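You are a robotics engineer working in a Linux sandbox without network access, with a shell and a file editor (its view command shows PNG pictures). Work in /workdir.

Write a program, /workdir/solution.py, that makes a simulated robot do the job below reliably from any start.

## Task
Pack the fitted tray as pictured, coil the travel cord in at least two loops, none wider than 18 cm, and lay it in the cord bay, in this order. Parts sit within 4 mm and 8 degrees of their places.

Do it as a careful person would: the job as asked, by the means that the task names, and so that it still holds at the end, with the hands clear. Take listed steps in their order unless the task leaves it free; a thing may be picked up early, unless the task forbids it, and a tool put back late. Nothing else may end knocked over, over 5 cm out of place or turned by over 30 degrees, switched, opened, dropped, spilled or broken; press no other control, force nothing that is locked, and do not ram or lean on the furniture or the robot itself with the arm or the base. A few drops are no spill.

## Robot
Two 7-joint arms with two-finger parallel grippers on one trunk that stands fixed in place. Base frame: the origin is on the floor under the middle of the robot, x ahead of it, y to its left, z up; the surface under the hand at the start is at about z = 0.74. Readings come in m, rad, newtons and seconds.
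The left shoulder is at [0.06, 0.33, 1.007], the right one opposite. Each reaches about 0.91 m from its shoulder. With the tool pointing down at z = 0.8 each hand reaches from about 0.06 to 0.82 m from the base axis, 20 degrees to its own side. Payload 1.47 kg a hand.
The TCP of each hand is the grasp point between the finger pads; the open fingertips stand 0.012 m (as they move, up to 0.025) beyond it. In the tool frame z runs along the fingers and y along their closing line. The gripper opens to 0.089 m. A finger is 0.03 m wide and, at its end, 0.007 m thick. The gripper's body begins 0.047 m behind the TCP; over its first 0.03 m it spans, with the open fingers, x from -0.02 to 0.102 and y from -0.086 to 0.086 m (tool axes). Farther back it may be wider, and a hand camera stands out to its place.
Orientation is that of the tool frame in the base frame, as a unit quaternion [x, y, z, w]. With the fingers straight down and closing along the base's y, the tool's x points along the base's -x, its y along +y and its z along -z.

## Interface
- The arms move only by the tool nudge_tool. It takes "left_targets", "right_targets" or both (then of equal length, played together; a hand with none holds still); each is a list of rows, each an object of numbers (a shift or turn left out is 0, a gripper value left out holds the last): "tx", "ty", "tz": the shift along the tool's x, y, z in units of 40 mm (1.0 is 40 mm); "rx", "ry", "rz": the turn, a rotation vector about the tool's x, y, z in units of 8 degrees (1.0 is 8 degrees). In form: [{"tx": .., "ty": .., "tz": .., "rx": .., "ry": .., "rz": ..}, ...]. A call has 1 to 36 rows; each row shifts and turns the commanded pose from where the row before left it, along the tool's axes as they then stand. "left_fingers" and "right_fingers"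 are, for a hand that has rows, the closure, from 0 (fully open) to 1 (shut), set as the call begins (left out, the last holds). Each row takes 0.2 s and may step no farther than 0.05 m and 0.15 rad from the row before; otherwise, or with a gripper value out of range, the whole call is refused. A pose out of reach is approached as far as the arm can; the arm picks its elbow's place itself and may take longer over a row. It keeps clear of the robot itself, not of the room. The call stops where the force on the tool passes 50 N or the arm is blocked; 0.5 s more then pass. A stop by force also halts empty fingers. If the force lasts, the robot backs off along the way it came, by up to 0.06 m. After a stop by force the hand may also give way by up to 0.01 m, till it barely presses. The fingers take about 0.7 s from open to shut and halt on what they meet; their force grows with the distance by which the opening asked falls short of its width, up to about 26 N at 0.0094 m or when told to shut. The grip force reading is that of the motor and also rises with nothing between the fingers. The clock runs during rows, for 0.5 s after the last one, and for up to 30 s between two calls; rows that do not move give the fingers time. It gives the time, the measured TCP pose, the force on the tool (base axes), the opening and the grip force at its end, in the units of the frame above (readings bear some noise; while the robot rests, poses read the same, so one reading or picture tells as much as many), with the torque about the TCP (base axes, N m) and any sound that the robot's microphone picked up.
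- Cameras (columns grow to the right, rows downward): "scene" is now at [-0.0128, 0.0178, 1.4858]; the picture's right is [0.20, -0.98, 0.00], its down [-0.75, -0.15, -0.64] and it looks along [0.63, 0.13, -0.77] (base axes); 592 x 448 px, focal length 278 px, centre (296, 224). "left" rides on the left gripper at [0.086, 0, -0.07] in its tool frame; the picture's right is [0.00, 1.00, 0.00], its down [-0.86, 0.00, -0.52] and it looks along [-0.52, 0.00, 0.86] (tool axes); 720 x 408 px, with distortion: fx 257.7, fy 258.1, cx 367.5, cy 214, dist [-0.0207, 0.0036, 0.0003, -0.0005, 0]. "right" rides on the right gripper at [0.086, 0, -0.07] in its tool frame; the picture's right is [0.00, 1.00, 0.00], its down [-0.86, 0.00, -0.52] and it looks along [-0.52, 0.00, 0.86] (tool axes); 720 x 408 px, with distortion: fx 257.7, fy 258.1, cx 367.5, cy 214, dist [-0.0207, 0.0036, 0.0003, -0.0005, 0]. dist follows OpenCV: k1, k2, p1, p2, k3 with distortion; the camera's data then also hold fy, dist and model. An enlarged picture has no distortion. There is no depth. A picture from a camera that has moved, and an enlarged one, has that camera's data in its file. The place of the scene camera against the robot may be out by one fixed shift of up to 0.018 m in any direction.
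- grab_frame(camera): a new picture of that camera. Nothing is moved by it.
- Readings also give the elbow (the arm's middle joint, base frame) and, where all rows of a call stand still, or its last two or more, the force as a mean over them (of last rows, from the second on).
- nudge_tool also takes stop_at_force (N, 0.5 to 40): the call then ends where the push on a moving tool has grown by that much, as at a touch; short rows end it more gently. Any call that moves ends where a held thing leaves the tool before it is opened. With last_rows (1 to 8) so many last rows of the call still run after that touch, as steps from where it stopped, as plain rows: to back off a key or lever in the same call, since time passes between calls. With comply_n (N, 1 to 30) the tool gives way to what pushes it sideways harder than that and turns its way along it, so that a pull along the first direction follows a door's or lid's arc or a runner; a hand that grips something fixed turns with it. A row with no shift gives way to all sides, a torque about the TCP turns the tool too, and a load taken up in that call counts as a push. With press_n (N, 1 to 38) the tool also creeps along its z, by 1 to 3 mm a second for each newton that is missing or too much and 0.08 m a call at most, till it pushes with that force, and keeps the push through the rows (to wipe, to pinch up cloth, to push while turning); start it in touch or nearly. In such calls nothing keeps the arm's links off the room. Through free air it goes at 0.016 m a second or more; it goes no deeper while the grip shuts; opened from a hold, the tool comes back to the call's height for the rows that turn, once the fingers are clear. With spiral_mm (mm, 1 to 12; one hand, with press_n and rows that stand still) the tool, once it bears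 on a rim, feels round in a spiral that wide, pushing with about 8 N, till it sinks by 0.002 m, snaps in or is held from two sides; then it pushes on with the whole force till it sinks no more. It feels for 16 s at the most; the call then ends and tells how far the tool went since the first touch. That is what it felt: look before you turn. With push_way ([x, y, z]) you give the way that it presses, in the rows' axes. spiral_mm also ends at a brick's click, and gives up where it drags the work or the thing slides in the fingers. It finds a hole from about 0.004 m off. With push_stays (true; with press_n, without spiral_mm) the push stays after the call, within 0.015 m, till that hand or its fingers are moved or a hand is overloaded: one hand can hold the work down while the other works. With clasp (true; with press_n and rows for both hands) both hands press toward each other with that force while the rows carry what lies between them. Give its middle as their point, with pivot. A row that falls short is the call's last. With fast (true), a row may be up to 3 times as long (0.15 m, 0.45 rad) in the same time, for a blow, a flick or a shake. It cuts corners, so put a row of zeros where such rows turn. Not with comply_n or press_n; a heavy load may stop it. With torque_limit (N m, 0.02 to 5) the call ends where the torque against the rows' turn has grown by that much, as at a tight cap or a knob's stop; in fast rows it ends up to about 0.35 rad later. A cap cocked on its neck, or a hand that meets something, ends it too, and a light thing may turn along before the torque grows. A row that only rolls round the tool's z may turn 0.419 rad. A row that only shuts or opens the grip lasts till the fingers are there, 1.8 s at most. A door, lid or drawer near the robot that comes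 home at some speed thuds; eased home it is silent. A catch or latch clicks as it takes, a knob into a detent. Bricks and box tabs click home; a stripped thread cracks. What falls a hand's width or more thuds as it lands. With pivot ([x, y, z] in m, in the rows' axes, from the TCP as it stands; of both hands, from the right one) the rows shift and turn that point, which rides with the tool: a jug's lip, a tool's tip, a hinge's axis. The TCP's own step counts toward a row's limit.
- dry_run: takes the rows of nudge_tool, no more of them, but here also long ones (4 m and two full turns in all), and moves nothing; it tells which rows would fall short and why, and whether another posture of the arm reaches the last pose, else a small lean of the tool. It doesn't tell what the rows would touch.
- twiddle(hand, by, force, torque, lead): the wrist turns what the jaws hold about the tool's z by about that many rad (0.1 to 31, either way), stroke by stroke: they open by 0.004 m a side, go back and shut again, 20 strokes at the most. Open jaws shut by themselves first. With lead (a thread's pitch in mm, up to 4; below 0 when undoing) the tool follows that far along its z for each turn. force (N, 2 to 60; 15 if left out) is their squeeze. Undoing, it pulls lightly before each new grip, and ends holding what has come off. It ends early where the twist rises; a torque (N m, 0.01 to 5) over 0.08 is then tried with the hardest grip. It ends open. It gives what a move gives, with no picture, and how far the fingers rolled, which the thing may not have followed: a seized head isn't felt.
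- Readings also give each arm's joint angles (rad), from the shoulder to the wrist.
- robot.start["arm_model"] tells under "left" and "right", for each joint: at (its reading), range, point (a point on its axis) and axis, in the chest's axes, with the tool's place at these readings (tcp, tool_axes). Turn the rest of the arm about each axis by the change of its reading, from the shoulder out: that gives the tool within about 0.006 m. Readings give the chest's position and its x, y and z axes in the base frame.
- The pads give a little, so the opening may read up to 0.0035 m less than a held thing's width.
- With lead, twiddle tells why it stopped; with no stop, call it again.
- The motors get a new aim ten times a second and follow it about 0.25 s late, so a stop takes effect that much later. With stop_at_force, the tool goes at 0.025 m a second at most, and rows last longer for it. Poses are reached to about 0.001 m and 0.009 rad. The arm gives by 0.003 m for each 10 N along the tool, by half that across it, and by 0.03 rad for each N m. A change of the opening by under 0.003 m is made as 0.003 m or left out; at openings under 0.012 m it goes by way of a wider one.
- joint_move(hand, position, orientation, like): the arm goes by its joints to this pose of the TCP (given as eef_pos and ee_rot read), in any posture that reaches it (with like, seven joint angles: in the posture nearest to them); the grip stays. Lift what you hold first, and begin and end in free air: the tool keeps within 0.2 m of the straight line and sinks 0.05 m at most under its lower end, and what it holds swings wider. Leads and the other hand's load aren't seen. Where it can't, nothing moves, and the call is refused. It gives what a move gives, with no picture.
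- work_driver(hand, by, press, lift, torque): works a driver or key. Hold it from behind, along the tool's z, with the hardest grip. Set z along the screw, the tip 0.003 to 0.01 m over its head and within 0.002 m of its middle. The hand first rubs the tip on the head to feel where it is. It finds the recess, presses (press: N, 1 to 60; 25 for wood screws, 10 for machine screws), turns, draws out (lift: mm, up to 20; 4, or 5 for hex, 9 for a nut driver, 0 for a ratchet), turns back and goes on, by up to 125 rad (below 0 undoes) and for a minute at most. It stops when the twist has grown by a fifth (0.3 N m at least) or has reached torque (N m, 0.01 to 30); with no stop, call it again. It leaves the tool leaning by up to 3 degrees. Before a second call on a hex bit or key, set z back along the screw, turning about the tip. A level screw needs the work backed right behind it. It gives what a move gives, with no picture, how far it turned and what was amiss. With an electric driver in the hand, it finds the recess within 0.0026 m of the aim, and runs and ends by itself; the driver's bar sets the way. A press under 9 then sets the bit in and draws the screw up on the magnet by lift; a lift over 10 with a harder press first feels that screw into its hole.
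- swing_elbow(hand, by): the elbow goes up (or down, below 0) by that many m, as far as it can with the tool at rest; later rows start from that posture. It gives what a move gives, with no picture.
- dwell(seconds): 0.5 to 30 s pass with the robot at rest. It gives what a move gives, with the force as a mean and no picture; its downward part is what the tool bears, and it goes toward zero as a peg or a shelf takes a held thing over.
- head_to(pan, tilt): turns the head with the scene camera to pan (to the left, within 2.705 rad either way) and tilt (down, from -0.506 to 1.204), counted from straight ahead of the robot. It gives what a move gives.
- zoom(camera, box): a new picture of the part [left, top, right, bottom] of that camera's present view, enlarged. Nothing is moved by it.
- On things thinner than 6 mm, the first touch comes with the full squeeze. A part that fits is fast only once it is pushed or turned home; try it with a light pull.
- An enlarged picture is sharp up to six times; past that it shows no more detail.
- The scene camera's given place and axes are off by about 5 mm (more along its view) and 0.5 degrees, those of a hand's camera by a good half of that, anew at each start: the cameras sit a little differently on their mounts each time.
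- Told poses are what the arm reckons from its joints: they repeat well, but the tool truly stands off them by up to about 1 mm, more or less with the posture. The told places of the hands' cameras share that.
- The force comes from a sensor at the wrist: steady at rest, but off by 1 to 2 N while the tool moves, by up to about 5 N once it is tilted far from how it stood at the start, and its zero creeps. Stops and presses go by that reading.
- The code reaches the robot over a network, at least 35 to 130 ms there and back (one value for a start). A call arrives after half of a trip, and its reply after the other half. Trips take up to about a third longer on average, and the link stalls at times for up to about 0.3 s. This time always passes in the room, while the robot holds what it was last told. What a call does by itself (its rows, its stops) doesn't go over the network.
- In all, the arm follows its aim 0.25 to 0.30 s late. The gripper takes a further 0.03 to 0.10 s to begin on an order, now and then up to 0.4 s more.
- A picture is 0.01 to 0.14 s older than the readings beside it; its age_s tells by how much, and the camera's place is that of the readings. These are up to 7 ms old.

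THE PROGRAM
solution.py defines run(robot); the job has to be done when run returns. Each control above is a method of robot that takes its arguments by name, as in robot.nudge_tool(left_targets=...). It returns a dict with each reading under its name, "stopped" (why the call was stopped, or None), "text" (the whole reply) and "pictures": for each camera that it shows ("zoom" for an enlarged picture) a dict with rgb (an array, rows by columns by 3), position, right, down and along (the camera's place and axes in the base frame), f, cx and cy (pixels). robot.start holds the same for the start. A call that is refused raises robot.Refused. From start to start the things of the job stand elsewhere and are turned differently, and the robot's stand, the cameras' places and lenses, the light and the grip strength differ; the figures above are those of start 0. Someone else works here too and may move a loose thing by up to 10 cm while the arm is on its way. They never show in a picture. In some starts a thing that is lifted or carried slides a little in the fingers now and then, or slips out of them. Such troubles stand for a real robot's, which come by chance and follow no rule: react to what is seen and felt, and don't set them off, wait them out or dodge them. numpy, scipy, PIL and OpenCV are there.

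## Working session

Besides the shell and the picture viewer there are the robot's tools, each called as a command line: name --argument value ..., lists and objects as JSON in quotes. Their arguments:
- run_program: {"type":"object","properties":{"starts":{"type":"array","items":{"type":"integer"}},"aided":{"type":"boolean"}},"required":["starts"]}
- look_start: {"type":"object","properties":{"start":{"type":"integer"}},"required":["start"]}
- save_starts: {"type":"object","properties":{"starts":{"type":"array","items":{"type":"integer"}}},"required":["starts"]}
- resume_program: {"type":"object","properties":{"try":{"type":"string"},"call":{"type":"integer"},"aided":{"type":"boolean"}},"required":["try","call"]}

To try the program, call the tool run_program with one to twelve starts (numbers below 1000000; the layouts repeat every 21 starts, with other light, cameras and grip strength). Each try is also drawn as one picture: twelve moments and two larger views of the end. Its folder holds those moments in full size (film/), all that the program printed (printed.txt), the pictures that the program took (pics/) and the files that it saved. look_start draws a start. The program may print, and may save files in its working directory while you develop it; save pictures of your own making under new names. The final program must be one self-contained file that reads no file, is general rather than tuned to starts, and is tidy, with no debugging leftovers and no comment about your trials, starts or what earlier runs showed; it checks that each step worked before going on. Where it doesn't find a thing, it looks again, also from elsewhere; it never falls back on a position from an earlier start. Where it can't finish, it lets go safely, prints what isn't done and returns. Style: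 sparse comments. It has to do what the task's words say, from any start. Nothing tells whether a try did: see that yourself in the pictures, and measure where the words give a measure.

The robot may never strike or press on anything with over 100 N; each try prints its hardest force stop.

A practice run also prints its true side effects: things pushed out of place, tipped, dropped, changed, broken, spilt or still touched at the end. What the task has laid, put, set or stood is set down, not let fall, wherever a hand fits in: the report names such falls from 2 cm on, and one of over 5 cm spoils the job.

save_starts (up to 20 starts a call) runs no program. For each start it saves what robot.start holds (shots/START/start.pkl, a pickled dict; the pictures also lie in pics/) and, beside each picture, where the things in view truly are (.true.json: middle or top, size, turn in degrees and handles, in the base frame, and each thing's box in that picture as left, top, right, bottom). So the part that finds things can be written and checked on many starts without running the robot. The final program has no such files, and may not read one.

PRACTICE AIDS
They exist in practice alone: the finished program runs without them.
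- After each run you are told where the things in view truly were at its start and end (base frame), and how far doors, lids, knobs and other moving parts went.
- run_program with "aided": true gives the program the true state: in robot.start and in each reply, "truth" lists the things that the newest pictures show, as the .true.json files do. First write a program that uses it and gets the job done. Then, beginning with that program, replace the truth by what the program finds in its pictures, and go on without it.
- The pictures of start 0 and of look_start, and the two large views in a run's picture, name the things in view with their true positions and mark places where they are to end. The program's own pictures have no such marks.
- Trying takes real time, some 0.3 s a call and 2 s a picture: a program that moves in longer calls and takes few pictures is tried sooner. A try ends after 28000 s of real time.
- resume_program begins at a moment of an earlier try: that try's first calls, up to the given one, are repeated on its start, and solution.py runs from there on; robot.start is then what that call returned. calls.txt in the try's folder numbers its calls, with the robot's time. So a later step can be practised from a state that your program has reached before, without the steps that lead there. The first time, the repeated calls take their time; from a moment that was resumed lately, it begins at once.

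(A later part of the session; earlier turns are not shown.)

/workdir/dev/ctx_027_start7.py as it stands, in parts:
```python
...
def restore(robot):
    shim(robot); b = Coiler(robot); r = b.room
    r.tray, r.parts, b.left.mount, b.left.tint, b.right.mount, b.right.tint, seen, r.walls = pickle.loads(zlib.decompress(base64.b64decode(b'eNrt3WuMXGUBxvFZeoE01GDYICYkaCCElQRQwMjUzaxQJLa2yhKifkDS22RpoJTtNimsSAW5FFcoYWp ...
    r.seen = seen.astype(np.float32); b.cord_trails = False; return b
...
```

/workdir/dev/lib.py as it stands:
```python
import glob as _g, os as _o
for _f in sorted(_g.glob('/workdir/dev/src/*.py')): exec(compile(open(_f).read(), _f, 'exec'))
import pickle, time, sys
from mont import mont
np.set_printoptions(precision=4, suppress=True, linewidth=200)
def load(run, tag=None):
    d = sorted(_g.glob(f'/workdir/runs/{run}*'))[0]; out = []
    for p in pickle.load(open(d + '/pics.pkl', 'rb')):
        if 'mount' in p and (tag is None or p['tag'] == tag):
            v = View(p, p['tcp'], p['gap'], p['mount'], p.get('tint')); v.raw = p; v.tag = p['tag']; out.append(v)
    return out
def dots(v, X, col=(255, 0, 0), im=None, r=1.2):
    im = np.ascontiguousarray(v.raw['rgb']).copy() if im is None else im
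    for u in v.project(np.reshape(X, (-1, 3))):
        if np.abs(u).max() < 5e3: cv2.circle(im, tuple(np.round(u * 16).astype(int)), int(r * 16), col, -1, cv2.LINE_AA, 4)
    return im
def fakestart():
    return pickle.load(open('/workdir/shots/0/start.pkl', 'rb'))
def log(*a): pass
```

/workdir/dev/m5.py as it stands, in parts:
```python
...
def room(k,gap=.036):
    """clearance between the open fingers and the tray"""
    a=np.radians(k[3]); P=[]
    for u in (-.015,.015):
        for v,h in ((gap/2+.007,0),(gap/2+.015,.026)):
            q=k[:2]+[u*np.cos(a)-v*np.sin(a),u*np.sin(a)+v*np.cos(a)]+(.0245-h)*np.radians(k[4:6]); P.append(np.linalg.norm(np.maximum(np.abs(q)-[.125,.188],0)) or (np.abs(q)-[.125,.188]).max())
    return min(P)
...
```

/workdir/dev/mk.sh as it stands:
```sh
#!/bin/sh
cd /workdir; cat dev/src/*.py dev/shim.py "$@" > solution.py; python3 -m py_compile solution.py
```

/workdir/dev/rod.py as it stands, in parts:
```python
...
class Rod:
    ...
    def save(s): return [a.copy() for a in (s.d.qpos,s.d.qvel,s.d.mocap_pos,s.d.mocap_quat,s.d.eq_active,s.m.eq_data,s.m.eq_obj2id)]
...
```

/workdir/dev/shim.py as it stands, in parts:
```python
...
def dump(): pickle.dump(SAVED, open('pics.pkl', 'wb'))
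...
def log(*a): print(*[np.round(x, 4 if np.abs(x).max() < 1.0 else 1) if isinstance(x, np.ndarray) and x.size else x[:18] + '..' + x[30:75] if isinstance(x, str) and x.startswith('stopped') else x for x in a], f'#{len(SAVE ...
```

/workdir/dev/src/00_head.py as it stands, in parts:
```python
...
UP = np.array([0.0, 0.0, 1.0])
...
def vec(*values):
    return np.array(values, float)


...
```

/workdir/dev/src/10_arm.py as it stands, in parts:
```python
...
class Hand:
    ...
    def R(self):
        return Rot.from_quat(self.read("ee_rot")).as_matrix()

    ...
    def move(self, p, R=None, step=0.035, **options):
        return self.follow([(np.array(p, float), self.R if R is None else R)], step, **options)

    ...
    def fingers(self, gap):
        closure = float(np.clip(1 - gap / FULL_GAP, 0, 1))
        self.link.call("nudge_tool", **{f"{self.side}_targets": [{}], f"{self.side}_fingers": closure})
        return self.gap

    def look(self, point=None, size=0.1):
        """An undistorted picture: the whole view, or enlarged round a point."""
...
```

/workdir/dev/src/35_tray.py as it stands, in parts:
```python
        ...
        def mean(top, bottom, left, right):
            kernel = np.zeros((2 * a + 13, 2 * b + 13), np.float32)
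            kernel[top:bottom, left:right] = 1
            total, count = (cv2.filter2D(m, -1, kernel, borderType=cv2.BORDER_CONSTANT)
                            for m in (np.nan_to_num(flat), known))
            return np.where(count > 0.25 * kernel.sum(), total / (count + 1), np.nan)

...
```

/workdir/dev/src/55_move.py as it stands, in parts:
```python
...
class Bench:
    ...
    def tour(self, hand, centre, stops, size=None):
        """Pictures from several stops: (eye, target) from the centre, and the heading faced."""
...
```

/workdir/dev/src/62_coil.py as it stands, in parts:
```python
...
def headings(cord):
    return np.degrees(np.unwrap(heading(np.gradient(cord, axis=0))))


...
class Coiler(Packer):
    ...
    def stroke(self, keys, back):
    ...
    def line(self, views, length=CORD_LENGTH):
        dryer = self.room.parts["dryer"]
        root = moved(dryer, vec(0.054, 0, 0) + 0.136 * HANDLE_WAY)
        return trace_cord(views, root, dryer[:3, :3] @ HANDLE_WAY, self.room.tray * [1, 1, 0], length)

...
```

```bash
cd /workdir; cat dev/cw.py dev/cv.py dev/rect.py; ls runs | tail -12; cat runs/035_start7/log.txt; python3 dev/cw.py 035_start7 w 4 14 4 400
```

```text
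from lib import *
# cw.py RUN tag i0 i1 [cols] [width]
run,tag=sys.argv[1:3]; d=sorted(__import__('glob').glob(f'/workdir/runs/{run}*'))[0]; P=[p for p in pickle.load(open(d+'/pics.pkl','rb')) if p['tag'] in tag.split(',')][int(sys.argv[3]):int(sys.argv[4])]
c=int(sys.argv[5]) if len(sys.argv)>5 else 4; w=int(sys.argv[6]) if len(sys.argv)>6 else 450; ims=[cv2.resize(p['rgb'],(w,w*17//30),interpolation=cv2.INTER_AREA) for p in P]
for i,m in enumerate(ims): cv2.putText(m,str(i+int(sys.argv[3])),(5,15),0,.55,(255,255,0),1)
while len(ims)%c: ims.append(ims[0]*0)
cv2.imwrite('/tmp/a.png',np.vstack([np.hstack(ims[i:i+c]) for i in range(0,len(ims),c)])[...,::-1])
from lib import *
# cv.py RUN items: index of a saved picture, or tag (all its pictures, with the trace), or tag:i
__import__("os").system("rm -f /tmp/a.png"); run=sys.argv[1]; d=sorted(__import__('glob').glob(f'/workdir/runs/{run}*'))[0]; P=pickle.load(open(d+'/pics.pkl','rb')); ims=[]
for it in sys.argv[2:]:
    tag,*sel=it.split(':'); Q=[p for p in P if p['tag']==tag]; Q=[Q[int(i)] for i in sel if int(i)<len(Q)] if sel else Q
    for p in Q:
        im=np.ascontiguousarray(p['rgb'])
        if 'mount' in p and __import__('os').path.exists(f'{d}/trace_{tag}.npy'):
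            v=View(p,p['tcp'],p['gap'],p['mount']); v.raw=p; im=dots(v,np.load(f'{d}/trace_{tag}.npy'),r=1.0)
        im=cv2.resize(im,(600,int(600*im.shape[0]/im.shape[1])),interpolation=cv2.INTER_AREA); o=np.zeros((380,600,3),np.uint8); k=max(0,(len(im)-380)//2); im=im[k:k+380]; o[:len(im)]=im; cv2.putText(o,tag,(5,15),0,.55,(255,255,0),1); ims.append(o)
c=min(3,len(ims))
while len(ims)%c: ims.append(ims[0]*0)
cv2.imwrite('/tmp/a.png',np.vstack([np.hstack(ims[i:i+c]) for i in range(0,len(ims),c)])[...,::-1])
from lib import *
# rect.py RUN tag idx,idx [z]  : top views in the tray frame
run,tag=sys.argv[1:3]; d=sorted(__import__('glob').glob(f'/workdir/runs/{run}*'))[0]; P=[p for p in pickle.load(open(d+'/pics.pkl','rb')) if p['tag'] in tag.split(',')]
z=float(sys.argv[4]) if len(sys.argv)>4 else .7425; st=d.split('start')[-1]; tray=pickle.load(open(f'/workdir/runs/027_start{st}/room.pkl','rb'))[0]; S=1300; ims=[]
x0,x1,y0,y1=eval(sys.argv[5]) if len(sys.argv)>5 else (-.32,.06,-.36,.04)
for i in eval(sys.argv[3]+','):
    p=P[i]; v=View(p,p['tcp'],p['gap'],p['mount']); X,Y=np.meshgrid(np.arange(x1,x0,-1/S),np.arange(y1,y0,-1/S),indexing='ij')
    im=sample(np.asarray(p['rgb'],np.float32),v.project(from_tray(tray,np.stack([X,Y,0*X+z],-1))),0); im=(255*(im/255)**.7).astype(np.uint8)
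    for g in np.arange(-.4,.2,.05):
        a,b=int((x1-g)*S),int((y1-g)*S); cv2.putText(im,f'{g:.2f}',(0,a),0,.35,(255,255,0),1); cv2.putText(im,f'{g:.2f}',(b,10),0,.35,(255,255,0),1)
        for h in np.arange(-.4,.2,.05): cv2.circle(im,(int((y1-h)*S),a),1,(255,0,0),-1)
    ims.append(im)
c=min(3,len(ims))
while len(ims)%c: ims.append(ims[0]*0)
cv2.imwrite('/tmp/a.png',np.vstack([np.hstack(ims[i:i+c]) for i in range(0,len(ims),c)])[...,::-1])
027_start4
027_start5
027_start6
027_start7
028_start7
029_start7
030_start7
031_start7
032_start7
033_start7
034_start7
035_start7
stopped in row 12 ..: the force on the tool changed by as much as 0.7401542582417652 [0.  0.  0.2] #2
pinch 0.0047 28.3 #4
stroke None [ -0.2  -0.1   0.8 205. ] [-0.9761  0.3364 -0.2   ] 0.2 [ 0.3  0.2  0.4  2.2 -0.1  0.7  0.3] 0.0047 #4
stroke None [ -0.1  -0.2   0.8 270. ] [ 0.1282 -0.0386 -0.1   ] 0.2 [ 0.2  0.3  0.4  2.  -0.2  0.8 -0.9] 0.0043 #6
stroke None [ -0.1  -0.1   0.8 325. ] [ 0.2205 -0.1115  0.    ] 0.3 [ 0.1  0.6  0.6  1.7 -0.4  0.9 -1.8] 0.0043 #8
stroke None [ -0.   -0.1   0.8 350. ] [-0.2 -1.1  0.3] 0.4 [ 0.   0.7  0.6  1.6 -0.5  0.9 -2.2] 0.0043 #10
stroke None [ -0.   -0.2   0.8 355. ] [-0.1  2.   0.9] 0.4 [ 0.   0.8  0.6  1.7 -0.5  0.9 -2.3] 0.0043 #12
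```

View /tmp/a.png

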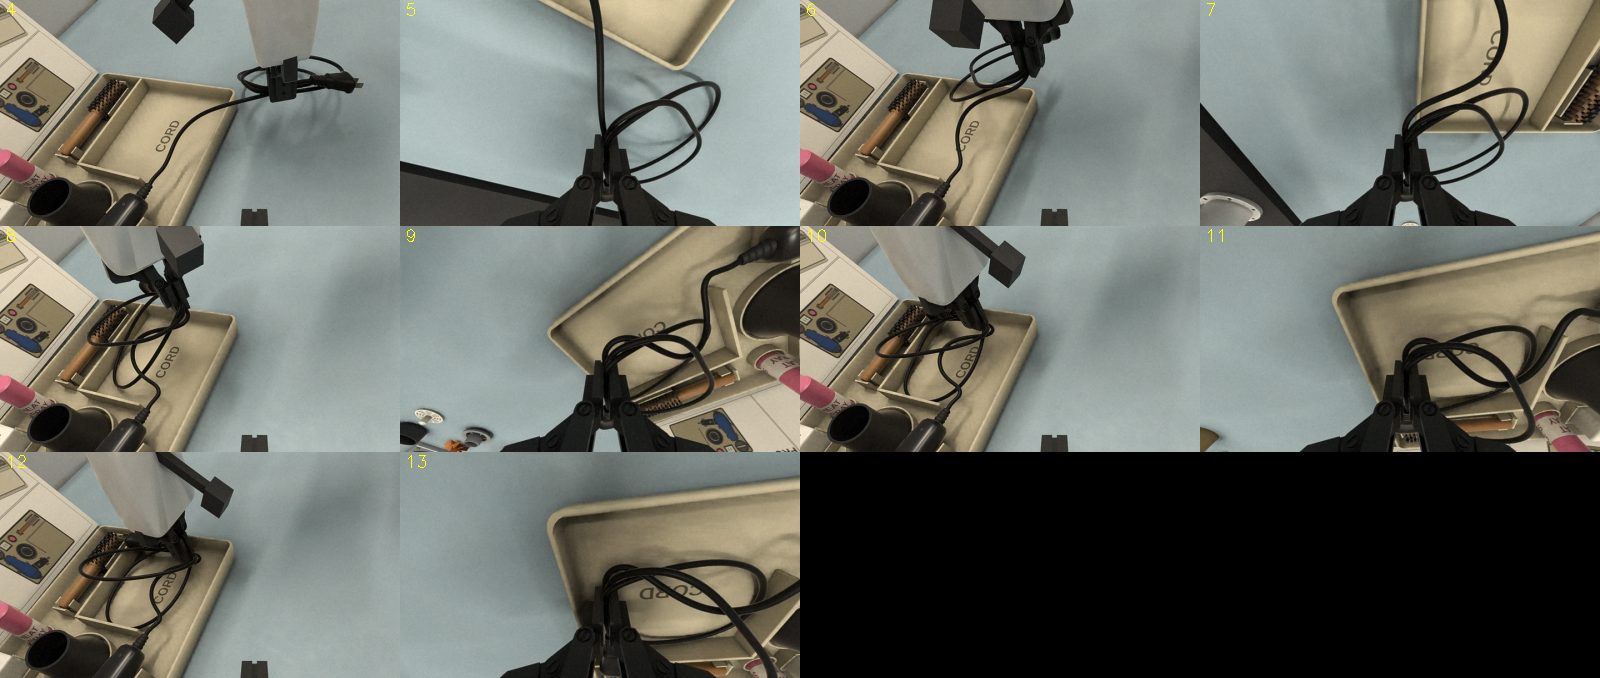

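```bash
cd /workdir; cat dev/rod2.py dev/k1.py dev/m3.py dev/r2.py
```

```text
import os; os.environ['OMP_NUM_THREADS']='1'; os.environ['OPENBLAS_NUM_THREADS']='1'
from rod import *
import rod
mujoco.set_mju_user_warning(lambda m:None)
C=TRAY+[-.039,-.098,0]
def tool(h,lx=0,ly=0): return Rot.from_rotvec(np.radians([ly,-lx,0])).as_matrix()@aim(np.radians(h))
class Sim(Rod):
    def __init__(s,Lg=0.155,gj=1.0,mu=0.45,mplug=0.025,N=40,rho=0.03,dt=0.007,tau=0.03,mutray=None,muf=0.8,muc=None,tilt=1.0,drop=.012,lscale=1.015,mend=1.0,it=40,packed=True,dr=(0,0,0),dz=0,mroot=2,muplug=None,cx=0.037):
        s.N=N; s.dt=dt; Dr=(D0[0]+[0,0,-.0055*(1-tilt)],Rot.from_rotvec(np.array([.24*tilt,.14*tilt,-.022])).as_matrix()); Q=Dr[1]@Rot.from_rotvec(dr).as_matrix(); Dr=(Dr[0]+Dr[1]@ROOT-Q@ROOT+[0,0,dz],Q); P=rest(N,Dr,drop); P=P[0]+(P-P[0])*lscale
        l=np.linalg.norm(np.diff(P,axis=0),axis=1).mean(); s.l=l; k=rho*9.81*Lg**3/l; mutray=mutray or mu; muc=muc or mu; Fs=[]
        for i in range(N+1):
            t=(P[i+1]-P[i]) if i<N else np.array([0,-1,0.055]); t=t/np.linalg.norm(t); y=np.cross([0,0,1],t); y/=np.linalg.norm(y); Fs.append(np.array([t,y,np.cross(t,y)]).T)
        body=''; pp,pR=Dr
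        for i in range(N+1):
            body+=f'<body name="c{i}" pos="{f(pR.T@(P[i]-pp))}" quat="{f(wxyz(pR.T@Fs[i]))}">'; pp,pR=P[i],Fs[i]; m=mroot if i==0 else mend if i==N else 1
            for ax,kk in (('0 1 0',k*m),('0 0 1',k*m),('1 0 0',k*gj*m)): body+=f'<joint type="hinge" axis="{ax}" stiffness="{kk}" damping="{kk*tau}" armature="{k*dt*dt}"/>'
            if i<N: body+=f'<geom type="capsule" fromto="0 0 0 {np.linalg.norm(P[i+1]-P[i])} 0 0" size="0.0025" mass="{rho*l}" friction="{muc}" contype="1" conaffinity="1"/>'
            else: body+=f'<geom type="capsule" fromto="0.005 0 0 0.02 0 0" size="0.006" mass="{mplug*.2}" friction="{muc}"/><geom type="box" pos="0.037 0 0" size="0.015 0.0135 0.0085" mass="{mplug*.75}" friction="{muplug or muc}" priority="{2 if muplug else 0}"/><geom type="box" pos="0.06 0 0" size="0.008 0.007 0.003" mass="{mplug*.05}" friction="{muc}"/>'
        body+='</body>'*(N+1)
        def box(x0,x1,y0,y1,z1): return f'<geom type="box" pos="{f(TRAY+[(x0+x1)/2,(y0+y1)/2,.72+(z1+.02)/2])}" size="{f([(x1-x0)/2,(y1-y0)/2,(z1+.02)/2])}" friction="{mutray}" priority="1" contype="0"/>'
        tray=box(-.125,.125,-.188,.188,.005)+box(-.125,-.121,-.188,.188,.029)+box(.121,.125,-.188,.188,.029)+box(-.125,.125,-.188,-.184,.029)+box(.043,.047,-.188,-.008,.029)+box(-.055,.047,-.012,-.008,.029)+box(-.098,-.052,.034,.05,.043)
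        for c,r,h in (((.01,.048),.04,.03),((.01,.048),.025,.061),((.09,.028),.014,.079)) if packed else (): tray+=f'<geom type="cylinder" pos="{f(TRAY+[*c,.74+h/2])}" size="{r} {h/2}" friction="{mu}" contype="0"/>'
        tray+=f'<geom type="capsule" fromto="{f(TRAY+[.086,-.11,.761])} {f(TRAY+[.086,-.16,.761])}" size="0.016" friction="{mu}" contype="0"/><geom type="box" pos="0.888 0.14 0.873" euler="0 40 0" size="0.003 0.19 0.172" friction="{mu}" contype="0"/>'
        h0=np.array([.054,0,0]); g=f'contype="0" friction="{muf}" priority="1"'
        hand=f'''<body name="hand" pos="0 0 2" gravcomp="1"><freejoint/><inertial pos="0 0 0" mass="1000" diaginertia="100 100 100"/>
<geom name="f0" type="box" size="0.013 0.0035 0.036" {g}/><geom name="f1" type="box" size="0.013 0.0035 0.036" {g}/><geom name="f2" type="box" size="0.012 0.006 0.024" {g}/><geom name="f3" type="box" size="0.012 0.006 0.024" {g}/>
<geom type="box" pos="0 0 -0.085" size="0.025 0.05 0.04" {g}/><geom type="box" pos="0.086 0 -0.08" size="0.015 0.02 0.015" {g}/></body>'''
        welds=''.join(f'<weld body1="hand" body2="c{N}" active="false" solref="{2*dt} 1" solimp="0.999 0.9999 0.001" torquescale="0.3"/>' for i in range(4))
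        xml=f'''<mujoco><option timestep="{dt}" integrator="implicitfast" cone="elliptic" impratio="3" iterations="{it}" jacobian="dense" solver="PGS" tolerance="1e-9"><flag midphase="disable"/></option>
<default><geom solref="{2*dt} 1" solimp="0.99 0.999 0.001"/></default><worldbody><geom type="plane" pos="0 0 0.74" size="2 2 1" friction="{mu}" priority="1" contype="0"/>{tray}
<body name="dryer" mocap="true" pos="{f(Dr[0])}" quat="{f(wxyz(Dr[1]))}"><geom type="capsule" fromto="{f(h0)} {f(h0+.105*HD)}" size="0.015" contype="0" friction="{mu}"/><geom type="capsule" fromto="{f(h0+.11*HD)} {f(h0+.134*HD)}" size="0.0055" contype="0" friction="{mu}"/><geom type="capsule" fromto="0.036 0 0 0.1 0 0" size="0.035" contype="0" friction="{mu}"/>{body}</body>{hand}</worldbody><contact><exclude body1="dryer" body2="c0"/></contact><equality>{welds}</equality></mujoco>'''
        s.m=mujoco.MjModel.from_xml_string(xml); s.d=mujoco.MjData(s.m); s.ids=[s.m.body(f'c{i}').id for i in range(N+1)]; s.mid={'dryer':0}; s.fg=[s.m.geom(f'f{i}').id for i in range(4)]
        s.m.geom_sameframe[s.fg]=0; s.setgap(.03); mujoco.mj_forward(s.m,s.d); s.bad=0
    def setgap(s,g):
        s.g=g; s.m.geom_pos[s.fg]=[[0,g/2+.0035,-.0115],[0,-g/2-.0035,-.0115],[0,g/2+.0105,-.024],[0,-g/2-.0105,-.024]]
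    def pose(s,n='hand'):
        if n=='dryer': return Rod.pose(s,n)
        if n=='left': return np.array([0,0,2.]),np.eye(3)
        return s.d.qpos[-7:-4].copy(),Rot.from_quat(np.roll(s.d.qpos[-4:],-1)).as_matrix()
    def set(s,p,R): s.d.qpos[-7:-4]=p; s.d.qpos[-4:]=wxyz(R); s.d.qvel[-6:]=0
    def go(s,a,b,speed=.2,rest=.1):
        """a, b: x,y,z,heading,lean x,lean y"""
        a=np.r_[a,np.zeros(6-len(a))]; b=np.r_[b,np.zeros(6-len(b))]; T=max(np.linalg.norm(b[:3]-a[:3])/speed,abs(b[3]-a[3])/(speed*450),.2); K=max(2,int(T/s.dt/8))
        P=a+(b-a)*(np.arange(K+1)/K)[:,None]; Q=Rot.from_rotvec(np.radians(np.c_[P[:,5],-P[:,4],0*P[:,0]]))*Rot.from_euler('Z',np.radians(P[:,3])[:,None])*Rot.from_rotvec([np.pi,0,0])
        W=(Q[:-1].inv()*Q[1:]).as_rotvec()/(8*s.dt); q=np.roll(Q.as_quat(),1,1); v=(b-a)[:3]/(K*8*s.dt)
        for i in range(K):
            s.d.qpos[-7:-4]=P[i,:3]; s.d.qpos[-4:]=q[i]; s.d.qvel[-6:-3]=v; s.d.qvel[-3:]=W[i]; mujoco.mj_step(s.m,s.d,8)
        s.d.qpos[-7:-4]=P[-1,:3]; s.d.qpos[-4:]=q[-1]; s.d.qvel[-6:]=0; s.wait(rest); s.at=b
    def to(s,b,**k): s.go(s.at,b,**k)
    def jaws(s,g,T=.25):
        mu=s.m.geom_friction[s.fg,0].copy()
        if g<s.g: s.m.geom_friction[s.fg,0]=.05
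        for x in np.linspace(s.g,g,16): s.setgap(x); s.wait(T/16)
        s.m.geom_friction[s.fg,0]=mu
    def between(s):
        p,R=s.pose(); X=(s.nodes()-p)@R; out=[]
        for i in range(1,s.N):
            if X[i,0]*X[i+1,0]<=0:
                c=X[i]+(X[i+1]-X[i])*X[i,0]/(X[i,0]-X[i+1,0])
                if abs(c[1])<s.g/2+.002 and -.02<c[2]<.026: out.append(i)
        return out
    def weld(s,idx):
        p,R=s.pose()
        for e,i in enumerate(idx[:4]):
            q,Q=s.frame(i); s.m.eq_obj2id[e]=s.ids[i]; s.m.eq_data[e,:3]=0; s.m.eq_data[e,3:6]=R.T@(q-p); s.m.eq_data[e,6:10]=wxyz(R.T@Q); s.d.eq_active[e]=1
    def point(s,sv):
        X=s.nodes(); u=np.arange(len(X))*s.l; g=lambda v:np.array([np.interp(v,u,X[:,k]) for k in range(3)]); t=g(sv+.02)-g(sv-.02)
        return g(sv),np.degrees(np.arctan2(t[1],t[0]))
    def floor(s,p): return .7455 if abs(p[0]-TRAY[0])<.13 and abs(p[1]-TRAY[1])<.193 else .7403
    def cord(s,sv,ref,dh=0,gap=.022):
        p,a=s.point(sv); a=dedup(a,ref)+dh; k=np.array([p[0],p[1],max(s.floor(p),p[2]-.006)+.0243,a,0,0]); s.setgap(gap); s.go(k+[0,0,.05,0,0,0],k,rest=0)
        n=max(1,len(s.between())); s.jaws(.0053*n); idx=s.between(); s.weld(idx); return idx
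    def plug(s,ref):
        q,Q=s.frame(); a=dedup(np.degrees(np.arctan2(Q[1,0],Q[0,0])),ref); p=q+.03*Q[:,0]; k=np.array([p[0],p[1],max(s.floor(p),p[2]-.008)+.0245,a,0,0]); s.setgap(.045); s.go(k+[0,0,.05,0,0,0],k,rest=0)
        y=Q.T@tool(a)[:,1]; s.jaws(2*(abs(y[1])*.0135+abs(y[2])*.0085)+.0005); idx=[s.N]+[i for i in s.between() if i<s.N-2]; s.weld(idx); return idx
    def drop(s,gap,wait=.8):
        s.d.eq_active[:]=0; s.jaws(gap); p,R=s.pose(); b=s.at.copy(); b[:3]-=.09*R[:,2]; s.to(b,rest=0); s.set([0,0,2.],R); s.wait(wait)
    def score(s):
        X=s.nodes(); q,Q=s.frame(); X=np.r_[X,[q+.03*Q[:,0],q+.065*Q[:,0]]]
        if s.d.warning.number.any() or not np.isfinite(X).all(): return 300.
        c=X-C; st=stats(s); out=np.linalg.norm(np.maximum(np.abs(c[3:,:2])-[.080,.084],0),axis=1)*1000; w=np.ones(len(out)); w[-2:]=2; w[:3]=.3
        up=np.maximum(X[6:,2]-.765,0)*1000; Y=X[4:-2,:2]; wide=np.linalg.norm(Y[:,None]-Y,axis=2).max()*1000
        return float(np.sqrt(out)@w*.5+out.max()*.3+up.mean()*1.5+up.max()*.15+min(1,max(0,2.25-st['turn']))*50+min(1,max(0,2.35-st['wind']))*30+.2*min(80,max(0,wide-172)))
def part(s,i0,i1,turn):
    X=s.nodes(); q,Q=s.frame(); X=np.r_[X,[q+.03*Q[:,0],q+.065*Q[:,0]]]; X=X[int(i0/s.l):int(i1/s.l)+1]
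    if s.d.warning.number.any() or not np.isfinite(X).all(): return 300.
    T=np.diff(X,axis=0); a=np.unwrap(np.arctan2(T[:,1],T[:,0])); out=np.linalg.norm(np.maximum(np.abs((X-C)[:,:2])-[.080,.084],0),axis=1)*1000; up=np.maximum(X[:,2]-.76,0)*1000
    return float(np.sqrt(out).sum()*.5+up.mean()*1.5+min(1,max(0,turn-(a[-1]-a[0])/6.283))*50)
def world(seed,spread=1.):
    g=np.random.default_rng(seed); e=lambda v:np.exp(g.normal()*v*spread)
    r=Sim(Lg=.155*e(.06),gj=1.0*e(.12),mu=.45*e(.12),mutray=.45*e(.2),muc=.45*e(.25),mplug=.025*e(.3),tilt=1+g.normal()*.1*spread,lscale=1.012+g.normal()*.006*spread,N=int(g.integers(38,43))); seated(r); return r
def show(r,txt=''): return draw(r,txt)
from l1 import *
from cal2 import res
exec(open('dev/r2.py').read().split("def clamp")[1].split("NAMES=")[0].join(["def clamp",""]))
def world5(seed,spread=1.):
    g=np.random.default_rng(seed); e=lambda v:np.exp(g.normal()*v*spread); n=lambda v:g.normal()*v*spread
    r=Sim(Lg=.143*e(.05),gj=.78*e(.12),mu=.44*e(.15),mutray=.45*e(.25),muc=.7*e(.3),mplug=.0255*e(.15),dr=(n(.1),-.23+n(.06),-.125+n(.04)),dz=-.001,drop=.031,lscale=1.013+n(.004),mroot=2.2,tau=.032,N=int(g.integers(39,44))); seated(r); drag(r,TA,1.5); return r
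KEEP=lambda r:(r.d.qpos,r.d.qvel,r.d.eq_active,r.m.eq_data,r.m.eq_obj2id)
@functools.lru_cache(None)
def base(seed):
    r=world5(seed); loop(r,(.36,-.15,.7665,260)); return r,[a.copy() for a in KEEP(r)]
def held(seed,s0,tail):
    r,A=base(seed); r.d.warning.number[:]=0
    for a,b in zip(KEEP(r),A): a[:]=b
    r.d.qacc_warmstart[:]=0; r.bad=0; mujoco.mj_forward(r.m,r.d); r.sh=SH['right'][seed%3]; clamp(r,s0,1.105-tail)
    r.to(r.at+[0,0,.04,0,0,0],rest=0,speed=.25); r.to([.42,-.19,.88,-85],rest=0,speed=.25); r.to([.52,-.17,.9,75],rest=0,speed=.25); return r
def ground(p,m):
    x,y=(p-TRAY[:2]).T; h=np.where((np.abs(x)<.125+m)&(np.abs(y)<.188+m),.769,.74); h=np.where((np.abs(x+.039)<.082-m)&(np.abs(y+.098)<.086-m),.747,h)
    for c,r,z in (((.01,.048),.04,.775),((.01,.048),.026,.801),((.09,.028),.014,.82),((.085,-.11),.017,.777),((.085,-.155),.017,.777),((-.082,.015),.008,.787),((-.078,.04),.017,.796),((-.07,.07),.018,.796),((-.06,.14),.05,.818),((.01,.14),.04,.818),((.09,.12),.05,.8)): h=np.where(np.hypot(x-c[0],y-c[1])<r+m,np.maximum(h,z),h)
    return h
def clear(K):
    P=np.concatenate([np.linspace(a,b,10) for a,b in zip(K,K[1:])]); pen=0
    for ax,ay in ((.015,.012),(.015,-.012),(-.015,.012),(-.015,-.012)):
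        a=np.radians(P[:,3]); q=P[:,:2]+np.c_[ax*np.cos(a)-ay*np.sin(a),ax*np.sin(a)+ay*np.cos(a)]+.0245*np.radians(P[:,4:6])
        pen=np.maximum(pen,ground(q,.005)+.003-(P[:,2]-.0245))
    cam=P[:,:2]-.085*np.c_[np.cos(a),np.sin(a)]; pen=np.maximum(pen,ground(cam,.035)+.008-(P[:,2]+.047-.1*np.radians(np.hypot(*P[:,4:6].T))))
    return 150*np.maximum(pen,0).sum()
NK=6
def keys(x):
    x=np.array(x); K=np.zeros((NK,6)); K[:,:4]=x[2:2+4*NK].reshape(NK,4); l=x[2+4*NK:].reshape(3,2); K[[1,3,5],4:]=l; K[0,4:]=l[0]/2; K[2,4:]=(l[0]+l[1])/2; K[4,4:]=(l[1]+l[2])/2; return K
def play(x,seed,ims=None,noise=1.,gen=0):
    g=np.random.default_rng(seed+1000*gen); s0,tail=np.clip(x[0],.52,.70),np.clip(x[1],.05,.11); r=held(seed,s0+noise*g.normal()*.010,tail+noise*g.normal()*.008); K=keys(x)
    r.bad+=300*(abs(s0-x[0])+abs(tail-x[1]))+1000*max(0,K[-1,2]-.785)+max(0,np.hypot(*K[-1,4:])-15)+np.maximum(0,K[:,3]-395).sum()+clear(np.r_[[r.at],K])+max(0,.36-(1.105-tail-s0))*300
    K[:,2]=np.maximum(K[:,2],.773)
    if ims is not None: ims.append(show(r))
    path(r,K,ims); r.held=r.score(); r.drop(.02,.6)
    if ims is not None: ims.append(show(r,'%.0f %.0f'%(r.held,r.score())))
    return r
def cost(x,gen):
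    out=[]
    for k in range(2):
        r=play(x,(2*gen+k)%12,gen=gen); out.append(.5*min(r.held,150)+.5*min(r.score(),130)+r.bad)
    return np.mean(out)
INIT={'a':[.60,.06, .62,-.10,.88,90, .68,.03,.89,130, .62,.12,.89,200, .53,.10,.86,260, .52,.02,.81,310, .55,-.04,.778,340, 0,0,0,0,0,0],
      'b':[.62,.06, .66,-.20,.83,70, .68,-.05,.84,120, .63,.05,.85,180, .55,.06,.84,250, .53,-.01,.81,310, .57,-.045,.778,365, 0,0,0,0,0,0]}
SIG=[.015,.012]+[.035,.035,.025,22]*4+[.02,.025,.012,18]+[.012,.015,.003,14]+[9]*4+[6]*2
if __name__=='__main__':
    x0=INIT[sys.argv[2]] if sys.argv[2] in INIT else np.load(f'dev/k1_{sys.argv[2]}.npy'); f=float(sys.argv[4]) if len(sys.argv)>4 else 1
    x,b=cma(cost,x0,np.array(SIG)*f,400,lam=20,T=float(sys.argv[1])); np.save(f'dev/k1_{sys.argv[3]}.npy',x)
from m2 import *
@functools.lru_cache(None)
def ready0(seed,i0,it):
    r=held(seed,i0*.01,it*.01); r.wait(.2); return r,[a.copy() for a in KEEP(r)],r.at.copy(),r.g
def begin(seed,s0,tail):
    r,A,at,g=ready0(seed,int(round(s0*100)),int(round(tail*100))); r.d.warning.number[:]=0
    for a,b in zip(KEEP(r),A): a[:]=b
    r.d.qacc_warmstart[:]=0; r.bad=0; r.at=at.copy(); r.setgap(g); r.sh=SH['right'][seed%3]; mujoco.mj_forward(r.m,r.d); r.F=[]; return r
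def lower(r):
    """the lower strand under the fingers: s, offset to the left, angle, height"""
    X,s=curve(r); p,R=r.pose(); p=p+.0245*R[:,2]; m=(s>.08)&(s<.4); i=np.flatnonzero(m)[np.linalg.norm(X[m,:2]-p[:2],axis=1).argmin()]; t=X[i+3]-X[i-3]; t/=np.linalg.norm(t[:2]); d=X[i]-p
    return s[i],d[1]*t[0]-d[0]*t[1],dedup(np.degrees(np.arctan2(t[1],t[0]))-r.at[3],0),X[i,2]-.74
if __name__=='__main__':
    rows=[]
    A=[(-.07,-.17,.88,130),(-.13,-.09,.85,190),(-.2,-.1,.80,235),(-.21,-.12,.775,245)]
    B=[(-.13,-.2,.86,130),(-.2,-.12,.83,190),(-.23,-.1,.79,220),(-.2,-.1,.775,230)]
    for K,seed in ((A,0),(A,1),(A,2),(B,0),(B,1),(B,2)):
        r=begin(seed,.63,.05); I=[tile(r)]; go(r,K,I); r.wait(.3); print(np.round(lower(r),3)); rows.append(I)
    page([rows[i]+rows[i+3][1:] for i in range(3)])
import lib
from l1 import *
from cal2 import res
def clamp(r,s0,s1,gap=.0058):
    """weld both strands into the fingers at these arc lengths"""
    p0,a0=r.point(s0); p1,a1=r.point(s1); a0=dedup(a0,-60); a1=dedup(a1,-130); th=(a0+a1)/2; p=(p0+p1)/2; k=np.array([p[0],p[1],.7655,th,0,0]); R=tool(th); r.d.eq_active[:]=0; r.m.eq_obj1id[:]=r.m.body('hand').id; r.setgap(.14); r.set(k[:3],R); r.at=k; G=[]
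    for e,(s,z) in enumerate(((s0,.0222),(s1,.0168))):
        i=int(s/r.l); q,Q=r.frame(i); t=R[:,0]; ax=np.cross(Q[:,0],t); W=Rot.from_rotvec(ax/np.linalg.norm(ax)*np.arccos(Q[:,0]@t)).as_matrix()@Q
        r.m.eq_obj2id[e]=r.ids[i]; r.d.eq_active[e]=1; G.append((R.T@(q-k[:3]),np.array([-(s-i*r.l),0,z]),Rot.from_matrix(R.T@Q),Rot.from_matrix(R.T@W)))
    for u in np.linspace(0,1,13)[1:]:
        for e,(a,b,A,B) in enumerate(G): r.m.eq_data[e,:3]=0; r.m.eq_data[e,3:6]=a+u*(b-a); r.m.eq_data[e,6:10]=np.roll((A*Rot.from_rotvec(u*(A.inv()*B).as_rotvec())).as_quat(),1)
        r.wait(.03)
    r.jaws(gap+.004,.15)
def pts(r): q,Q=r.frame(); return np.r_[curve(r)[0][::2],[q+u*Q[:,0] for u in (.02,.04,.06)]]
def loop(r,end=(.36,-.18,.7665,260)):
    r.sh=SH['right'][0]; r.plug(-60); path(r,[r.at+[0,0,.04,0,0,0],[.40,-.55,1.0,-80],[.45,-.5,.9,-60],[.62,-.34,.8,10],[.72,-.25,.8,60],[.68,-.12,.82,130],[.56,-.07,.83,200],[.48,-.11,.81,270],[.375,-.155,.785,266],end])
NAMES='Lg gj mu mplug dr0 dr1 dr2 mroot s0 s1 drop'.split(); X0=[.14,.7,.48,.024,-.03,-.24,-.115,1.9,.705,1.03,.029]; SIG=[.008,.15,.05,.004,.08,.06,.04,.3,.008,.008,.005]
def mk(x,**k):
    Lg,gj,mu,mp,a,b,c,mr,s0,s1,dp=x; r=Sim(Lg=Lg,gj=max(gj,.1),mu=mu,mutray=.45,muc=.7,mplug=max(mp,.005),dr=(a,b,c),dz=-.001,drop=max(dp,.005),lscale=1.013,mroot=max(mr,.5),tau=.032,N=40,**k); seated(r); return r
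V=lib.load('026','w')[2:]; XD=np.load('runs/023_start1/trace_d.npy')
def dist(v):
    g=v.raw['rgb'].mean(2); m=g<.42*np.median(g); from scipy.ndimage import distance_transform_edt as edt
    return edt(~m).astype(np.float32)
DM=[dist(v) for v in V]
def replay(x):
    r=mk(x); drag(r,TA,1.5); e0=np.linalg.norm(res(r)-TA,axis=1).mean()*1000; loop(r); drag(r,XD,1.); clamp(r,*x[8:10]); S=[]
    for K in ([r.at+[0,0,.04,0,0,0],[.42,-.19,.88,-85]],[[.52,-.17,.9,75]],[[.604,.029,.938,152,-8,-2]],[[.479,-.002,.91,142,-15,-4],[.56,.049,.921,280,-4,0]],[[.483,.056,.821,355,-3,-1]],[[.555,-.045,.776,385,-2.6,-1.3]]):
        path(r,K); r.wait(.4); S.append(pts(r))
    return S,e0
def cost(x,g=0):
    try: S,e0=replay(x)
    except Exception: return 99
    E=[np.minimum(lib.sample(d,v.project(X),0)*np.linalg.norm(X-v.p,axis=1)/v.f*1000,25).mean() for v,d,X in zip(V,DM,S)]
    return float(np.nan_to_num(np.mean(E)+.15*e0+.03*(((np.array(x)-X0)/SIG)**2).sum()/3,nan=99))
if __name__=='__main__':
    if len(sys.argv)>1: x,b=cma(cost,X0,SIG,100,lam=14,T=float(sys.argv[1])); np.save('dev/r2.npy',x)
    x=np.load('dev/r2.npy'); print(dict(zip(NAMES,x.round(3).tolist())),cost(x)); S,e=replay(x); print(e)
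    ims=[cv2.resize(lib.dots(v,a,r=1.5),(600,340),interpolation=cv2.INTER_AREA) for v,a in zip(V,S)]; cv2.imwrite('/tmp/a.png',np.vstack([np.hstack(ims[:3]),np.hstack(ims[3:])])[...,::-1])
```

```bash
cd /workdir; python3 dev/cw.py 035_start7 w 8 14 2 800
```

```text
(no output)
```

View /tmp/a.png

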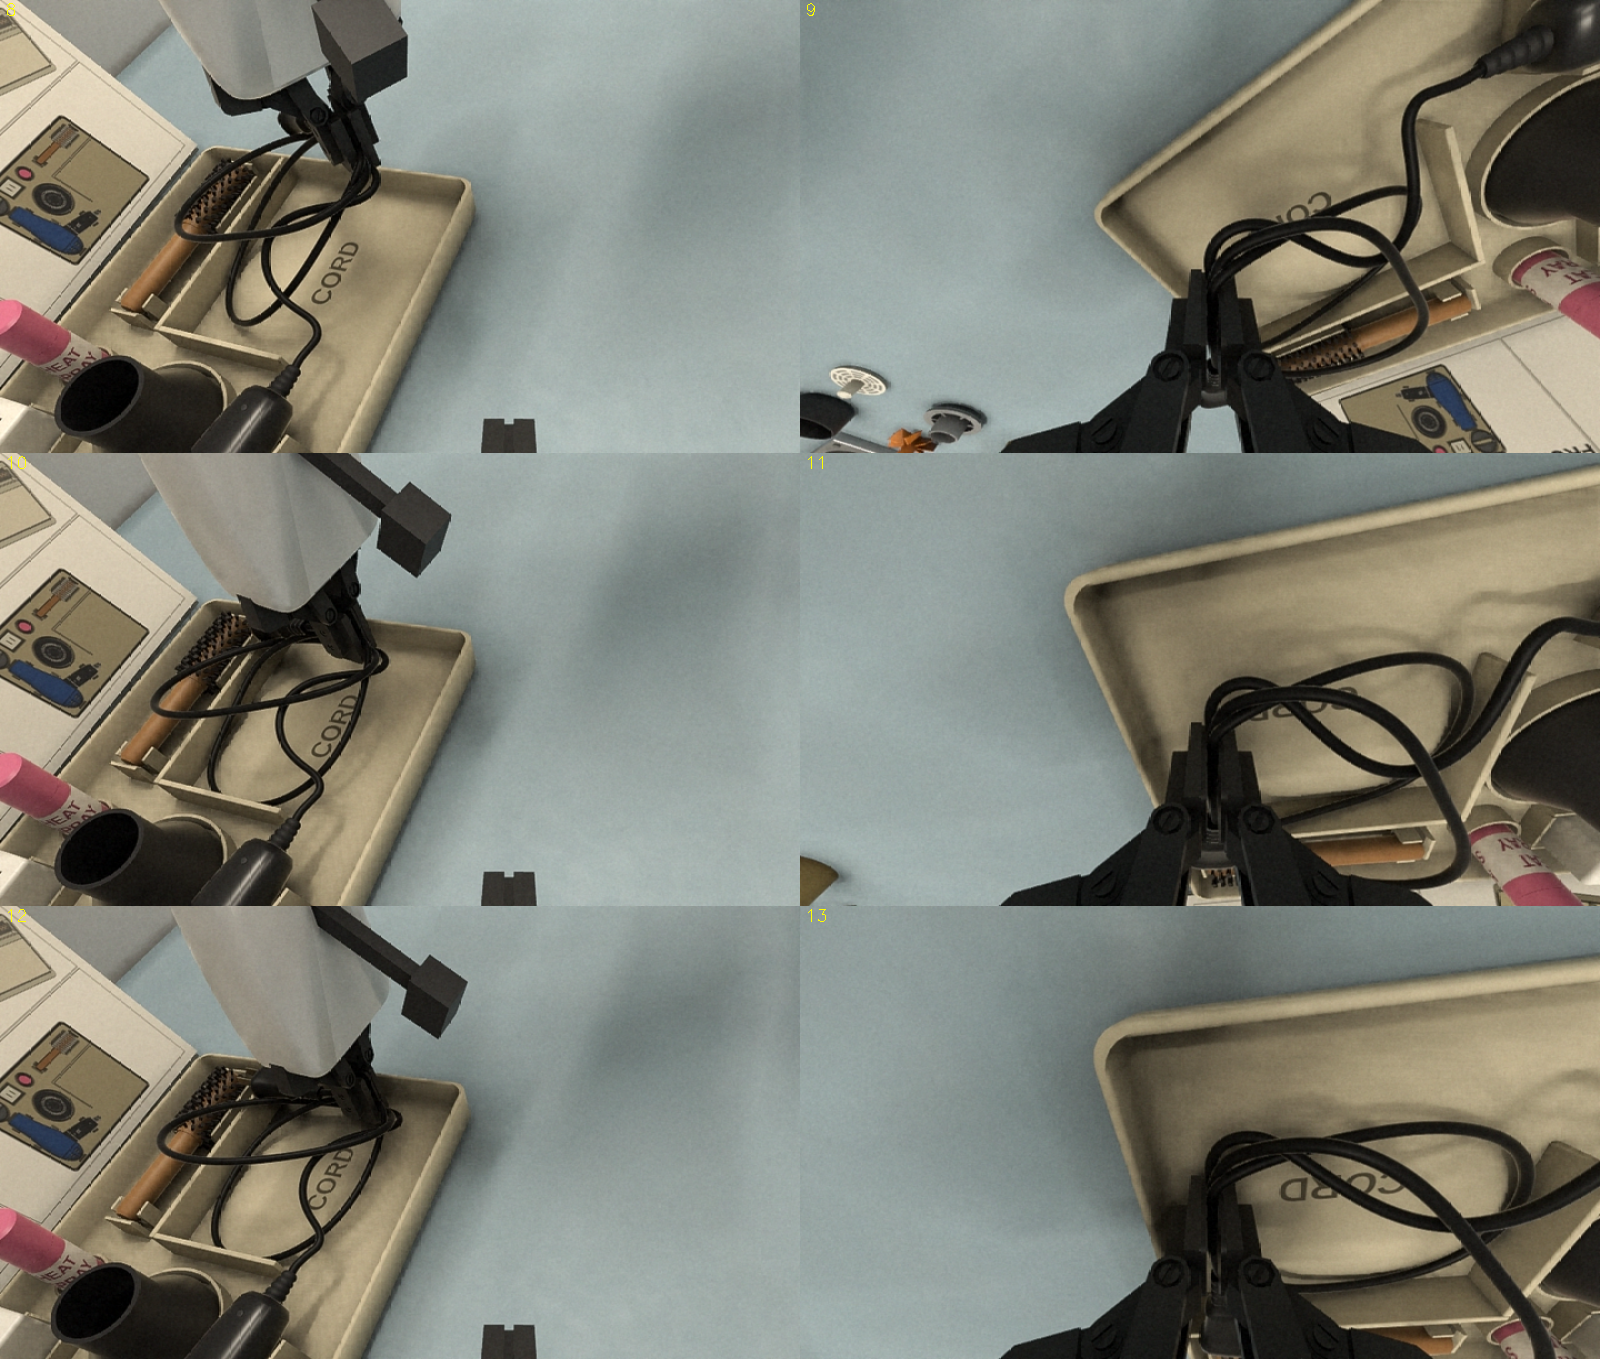

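```bash
cd /workdir; cat > dev/e_f.py <<'EOF'
def run(robot):
    b = restore(robot); R, L = b.right, b.left
    t = b.room.tray * [1, 1, 0]
    def see(tag, c=(-.08, -.11, .77)): TAG[0] = tag; L.look(t + c, .24); R.look(t + c, .26)
    try:
        k = vec(-.205, -.149, .83, 205)
        for n in KEYS:
            n = vec(*n); b.stroke([k, n], True); k = n; see('w')
        for gap in (.012, .018, .026): R.fingers(gap)
        see('w')
        R.move(R.p + .03 * UP, step=.004); R.move(R.p + .09 * UP); see('w')
    except Trouble as t: print('gave up', t)
    finally: dump()
EOF
echo "KEYS=[(-.15,-.18,.83,240),(-.10,-.185,.82,290),(-.085,-.165,.80,330),(-.08,-.158,.777,348)]" > /tmp/k.py; sh dev/mk.sh dev/ctx_027_start7.py dev/e_f.py /tmp/k.py
```

```text
(no output)
```

resume_program --try "035_start7" --call 411 --aided true

```text
start 7: the program ran to its end; ended at 705 s after 21 calls; force stops 0; side effects: none; picture: runs/036_start7/film.png
truly, at the start (base frame, m): blue travel dryer middle [0.731, 0.453, 0.761], turned -92.0 degrees; diffuser bowl middle [0.67, -0.222, 0.768], turned -88.0 degrees; styling nozzle middle [0.897, -0.21, 0.767], turned 29.0 degrees; plug adapter middle [0.424, -0.366, 0.76], turned -84.0 degrees; heat spray middle [0.534, -0.162, 0.775], turned -32.0 degrees; round brush middle [0.768, -0.198, 0.755], turned -91.0 degrees; heat spray cap middle [0.403, -0.157, 0.752], turned -163.0 degrees; travel cord middle [0.511, 0.258, 0.743]; cord bay top [0.586, 0.012, 0.745], turned -90.0 degrees; travel dryer plug middle [0.465, -0.223, 0.748], turned -180.0 degrees; fitted tray middle [0.625, 0.11, 0.762], turned -90.0 degrees; motor carrier middle [0.6, -0.43, 0.752], turned -90.0 degrees; lint filter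 middle [0.5, -0.44, 0.749], turned -90.0 degrees; mica sleeve middle [0.7, -0.44, 0.771], turned -90.0 degrees; fan rotor middle [0.6, -0.53, 0.753], turned -90.0 degrees; filter cap middle [0.5, -0.53, 0.752], turned -90.0 degrees
truly, at the end (base frame, m): blue travel dryer middle [0.596, 0.196, 0.781], turned -88.0 degrees; diffuser bowl middle [0.635, 0.158, 0.773], turned -73.0 degrees; styling nozzle middle [0.715, 0.258, 0.772], turned 91.0 degrees; plug adapter middle [0.714, 0.194, 0.765], turned -90.0 degrees; heat spray middle [0.715, 0.136, 0.78], turned -34.0 degrees; round brush middle [0.711, 0.013, 0.761], turned -91.0 degrees; heat spray cap middle [0.715, 0.136, 0.807], turned -164.0 degrees; travel cord middle [0.57, 0.006, 0.757]; cord bay top [0.586, 0.011, 0.745], turned -90.0 degrees; travel dryer plug middle [0.612, -0.059, 0.757], turned -89.0 degrees; fitted tray middle [0.625, 0.109, 0.762], turned -90.0 degrees; packing leaflet middle [0.888, 0.112, 0.873], turned -88.0 degrees; motor carrier middle [0.6, -0.43, 0.752], turned -90.0 degrees; lint filter middle [0.5, -0.44, 0.749], turned -90.0 degrees; mica sleeve middle [0.7, -0.44, 0.771], turned -90.0 degrees
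```

```bash
cd /workdir; python3 dev/cw.py 036 w 0 12 4 450
```

```text
(no output)
```

View /tmp/a.png

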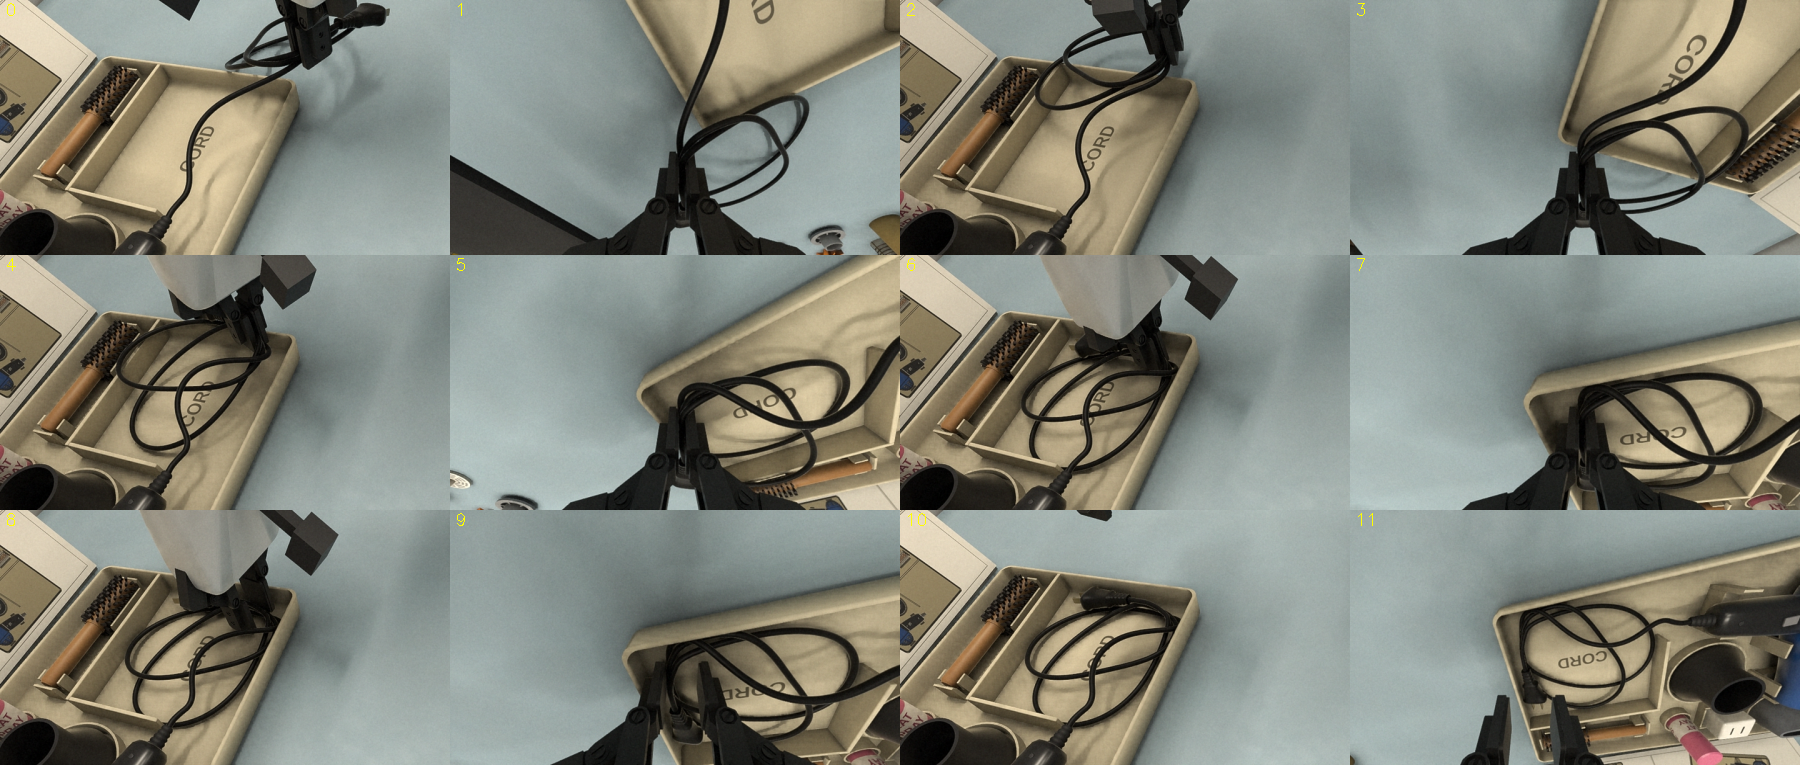

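```bash
cd /workdir; tail -3 runs/036_start7/calls.txt | cut -c1-150; cat > dev/e_g.py <<'EOF'
OVER_BAY = [((-0.04, -0.12, 0.27), (-0.04, -0.12), 90), ((-0.15, -0.12, 0.27), (-0.04, -0.11), 90), ((0.03, -0.13, 0.27), (-0.04, -0.11), 90), ((-0.05, -0.22, 0.26), (-0.04, -0.11), 90), ((-0.07, -0.01, 0.27), (-0.04, -0.09), 90), ((-0.1, -0.1, 0.27), (-0.06, -0.1), 0)]
def run(robot):
    b = restore(robot); R, L = b.right, b.left
    try:
        R.fingers(0); TAG[0] = 'z'
        V = b.tour(R, b.room.tray, OVER_BAY, .3)
        cord, sup = b.line(V); np.save('trace_z.npy', cord); log(sup.mean(), sup.min(), headings(cord)[-1] - headings(cord)[0])
    except Trouble as t: print('gave up', t)
    finally: dump()
EOF
sh dev/mk.sh dev/ctx_027_start7.py dev/e_g.py
```

```text
430 705.1 s nudge_tool
431 705.2 s zoom
432 705.3 s zoom
```

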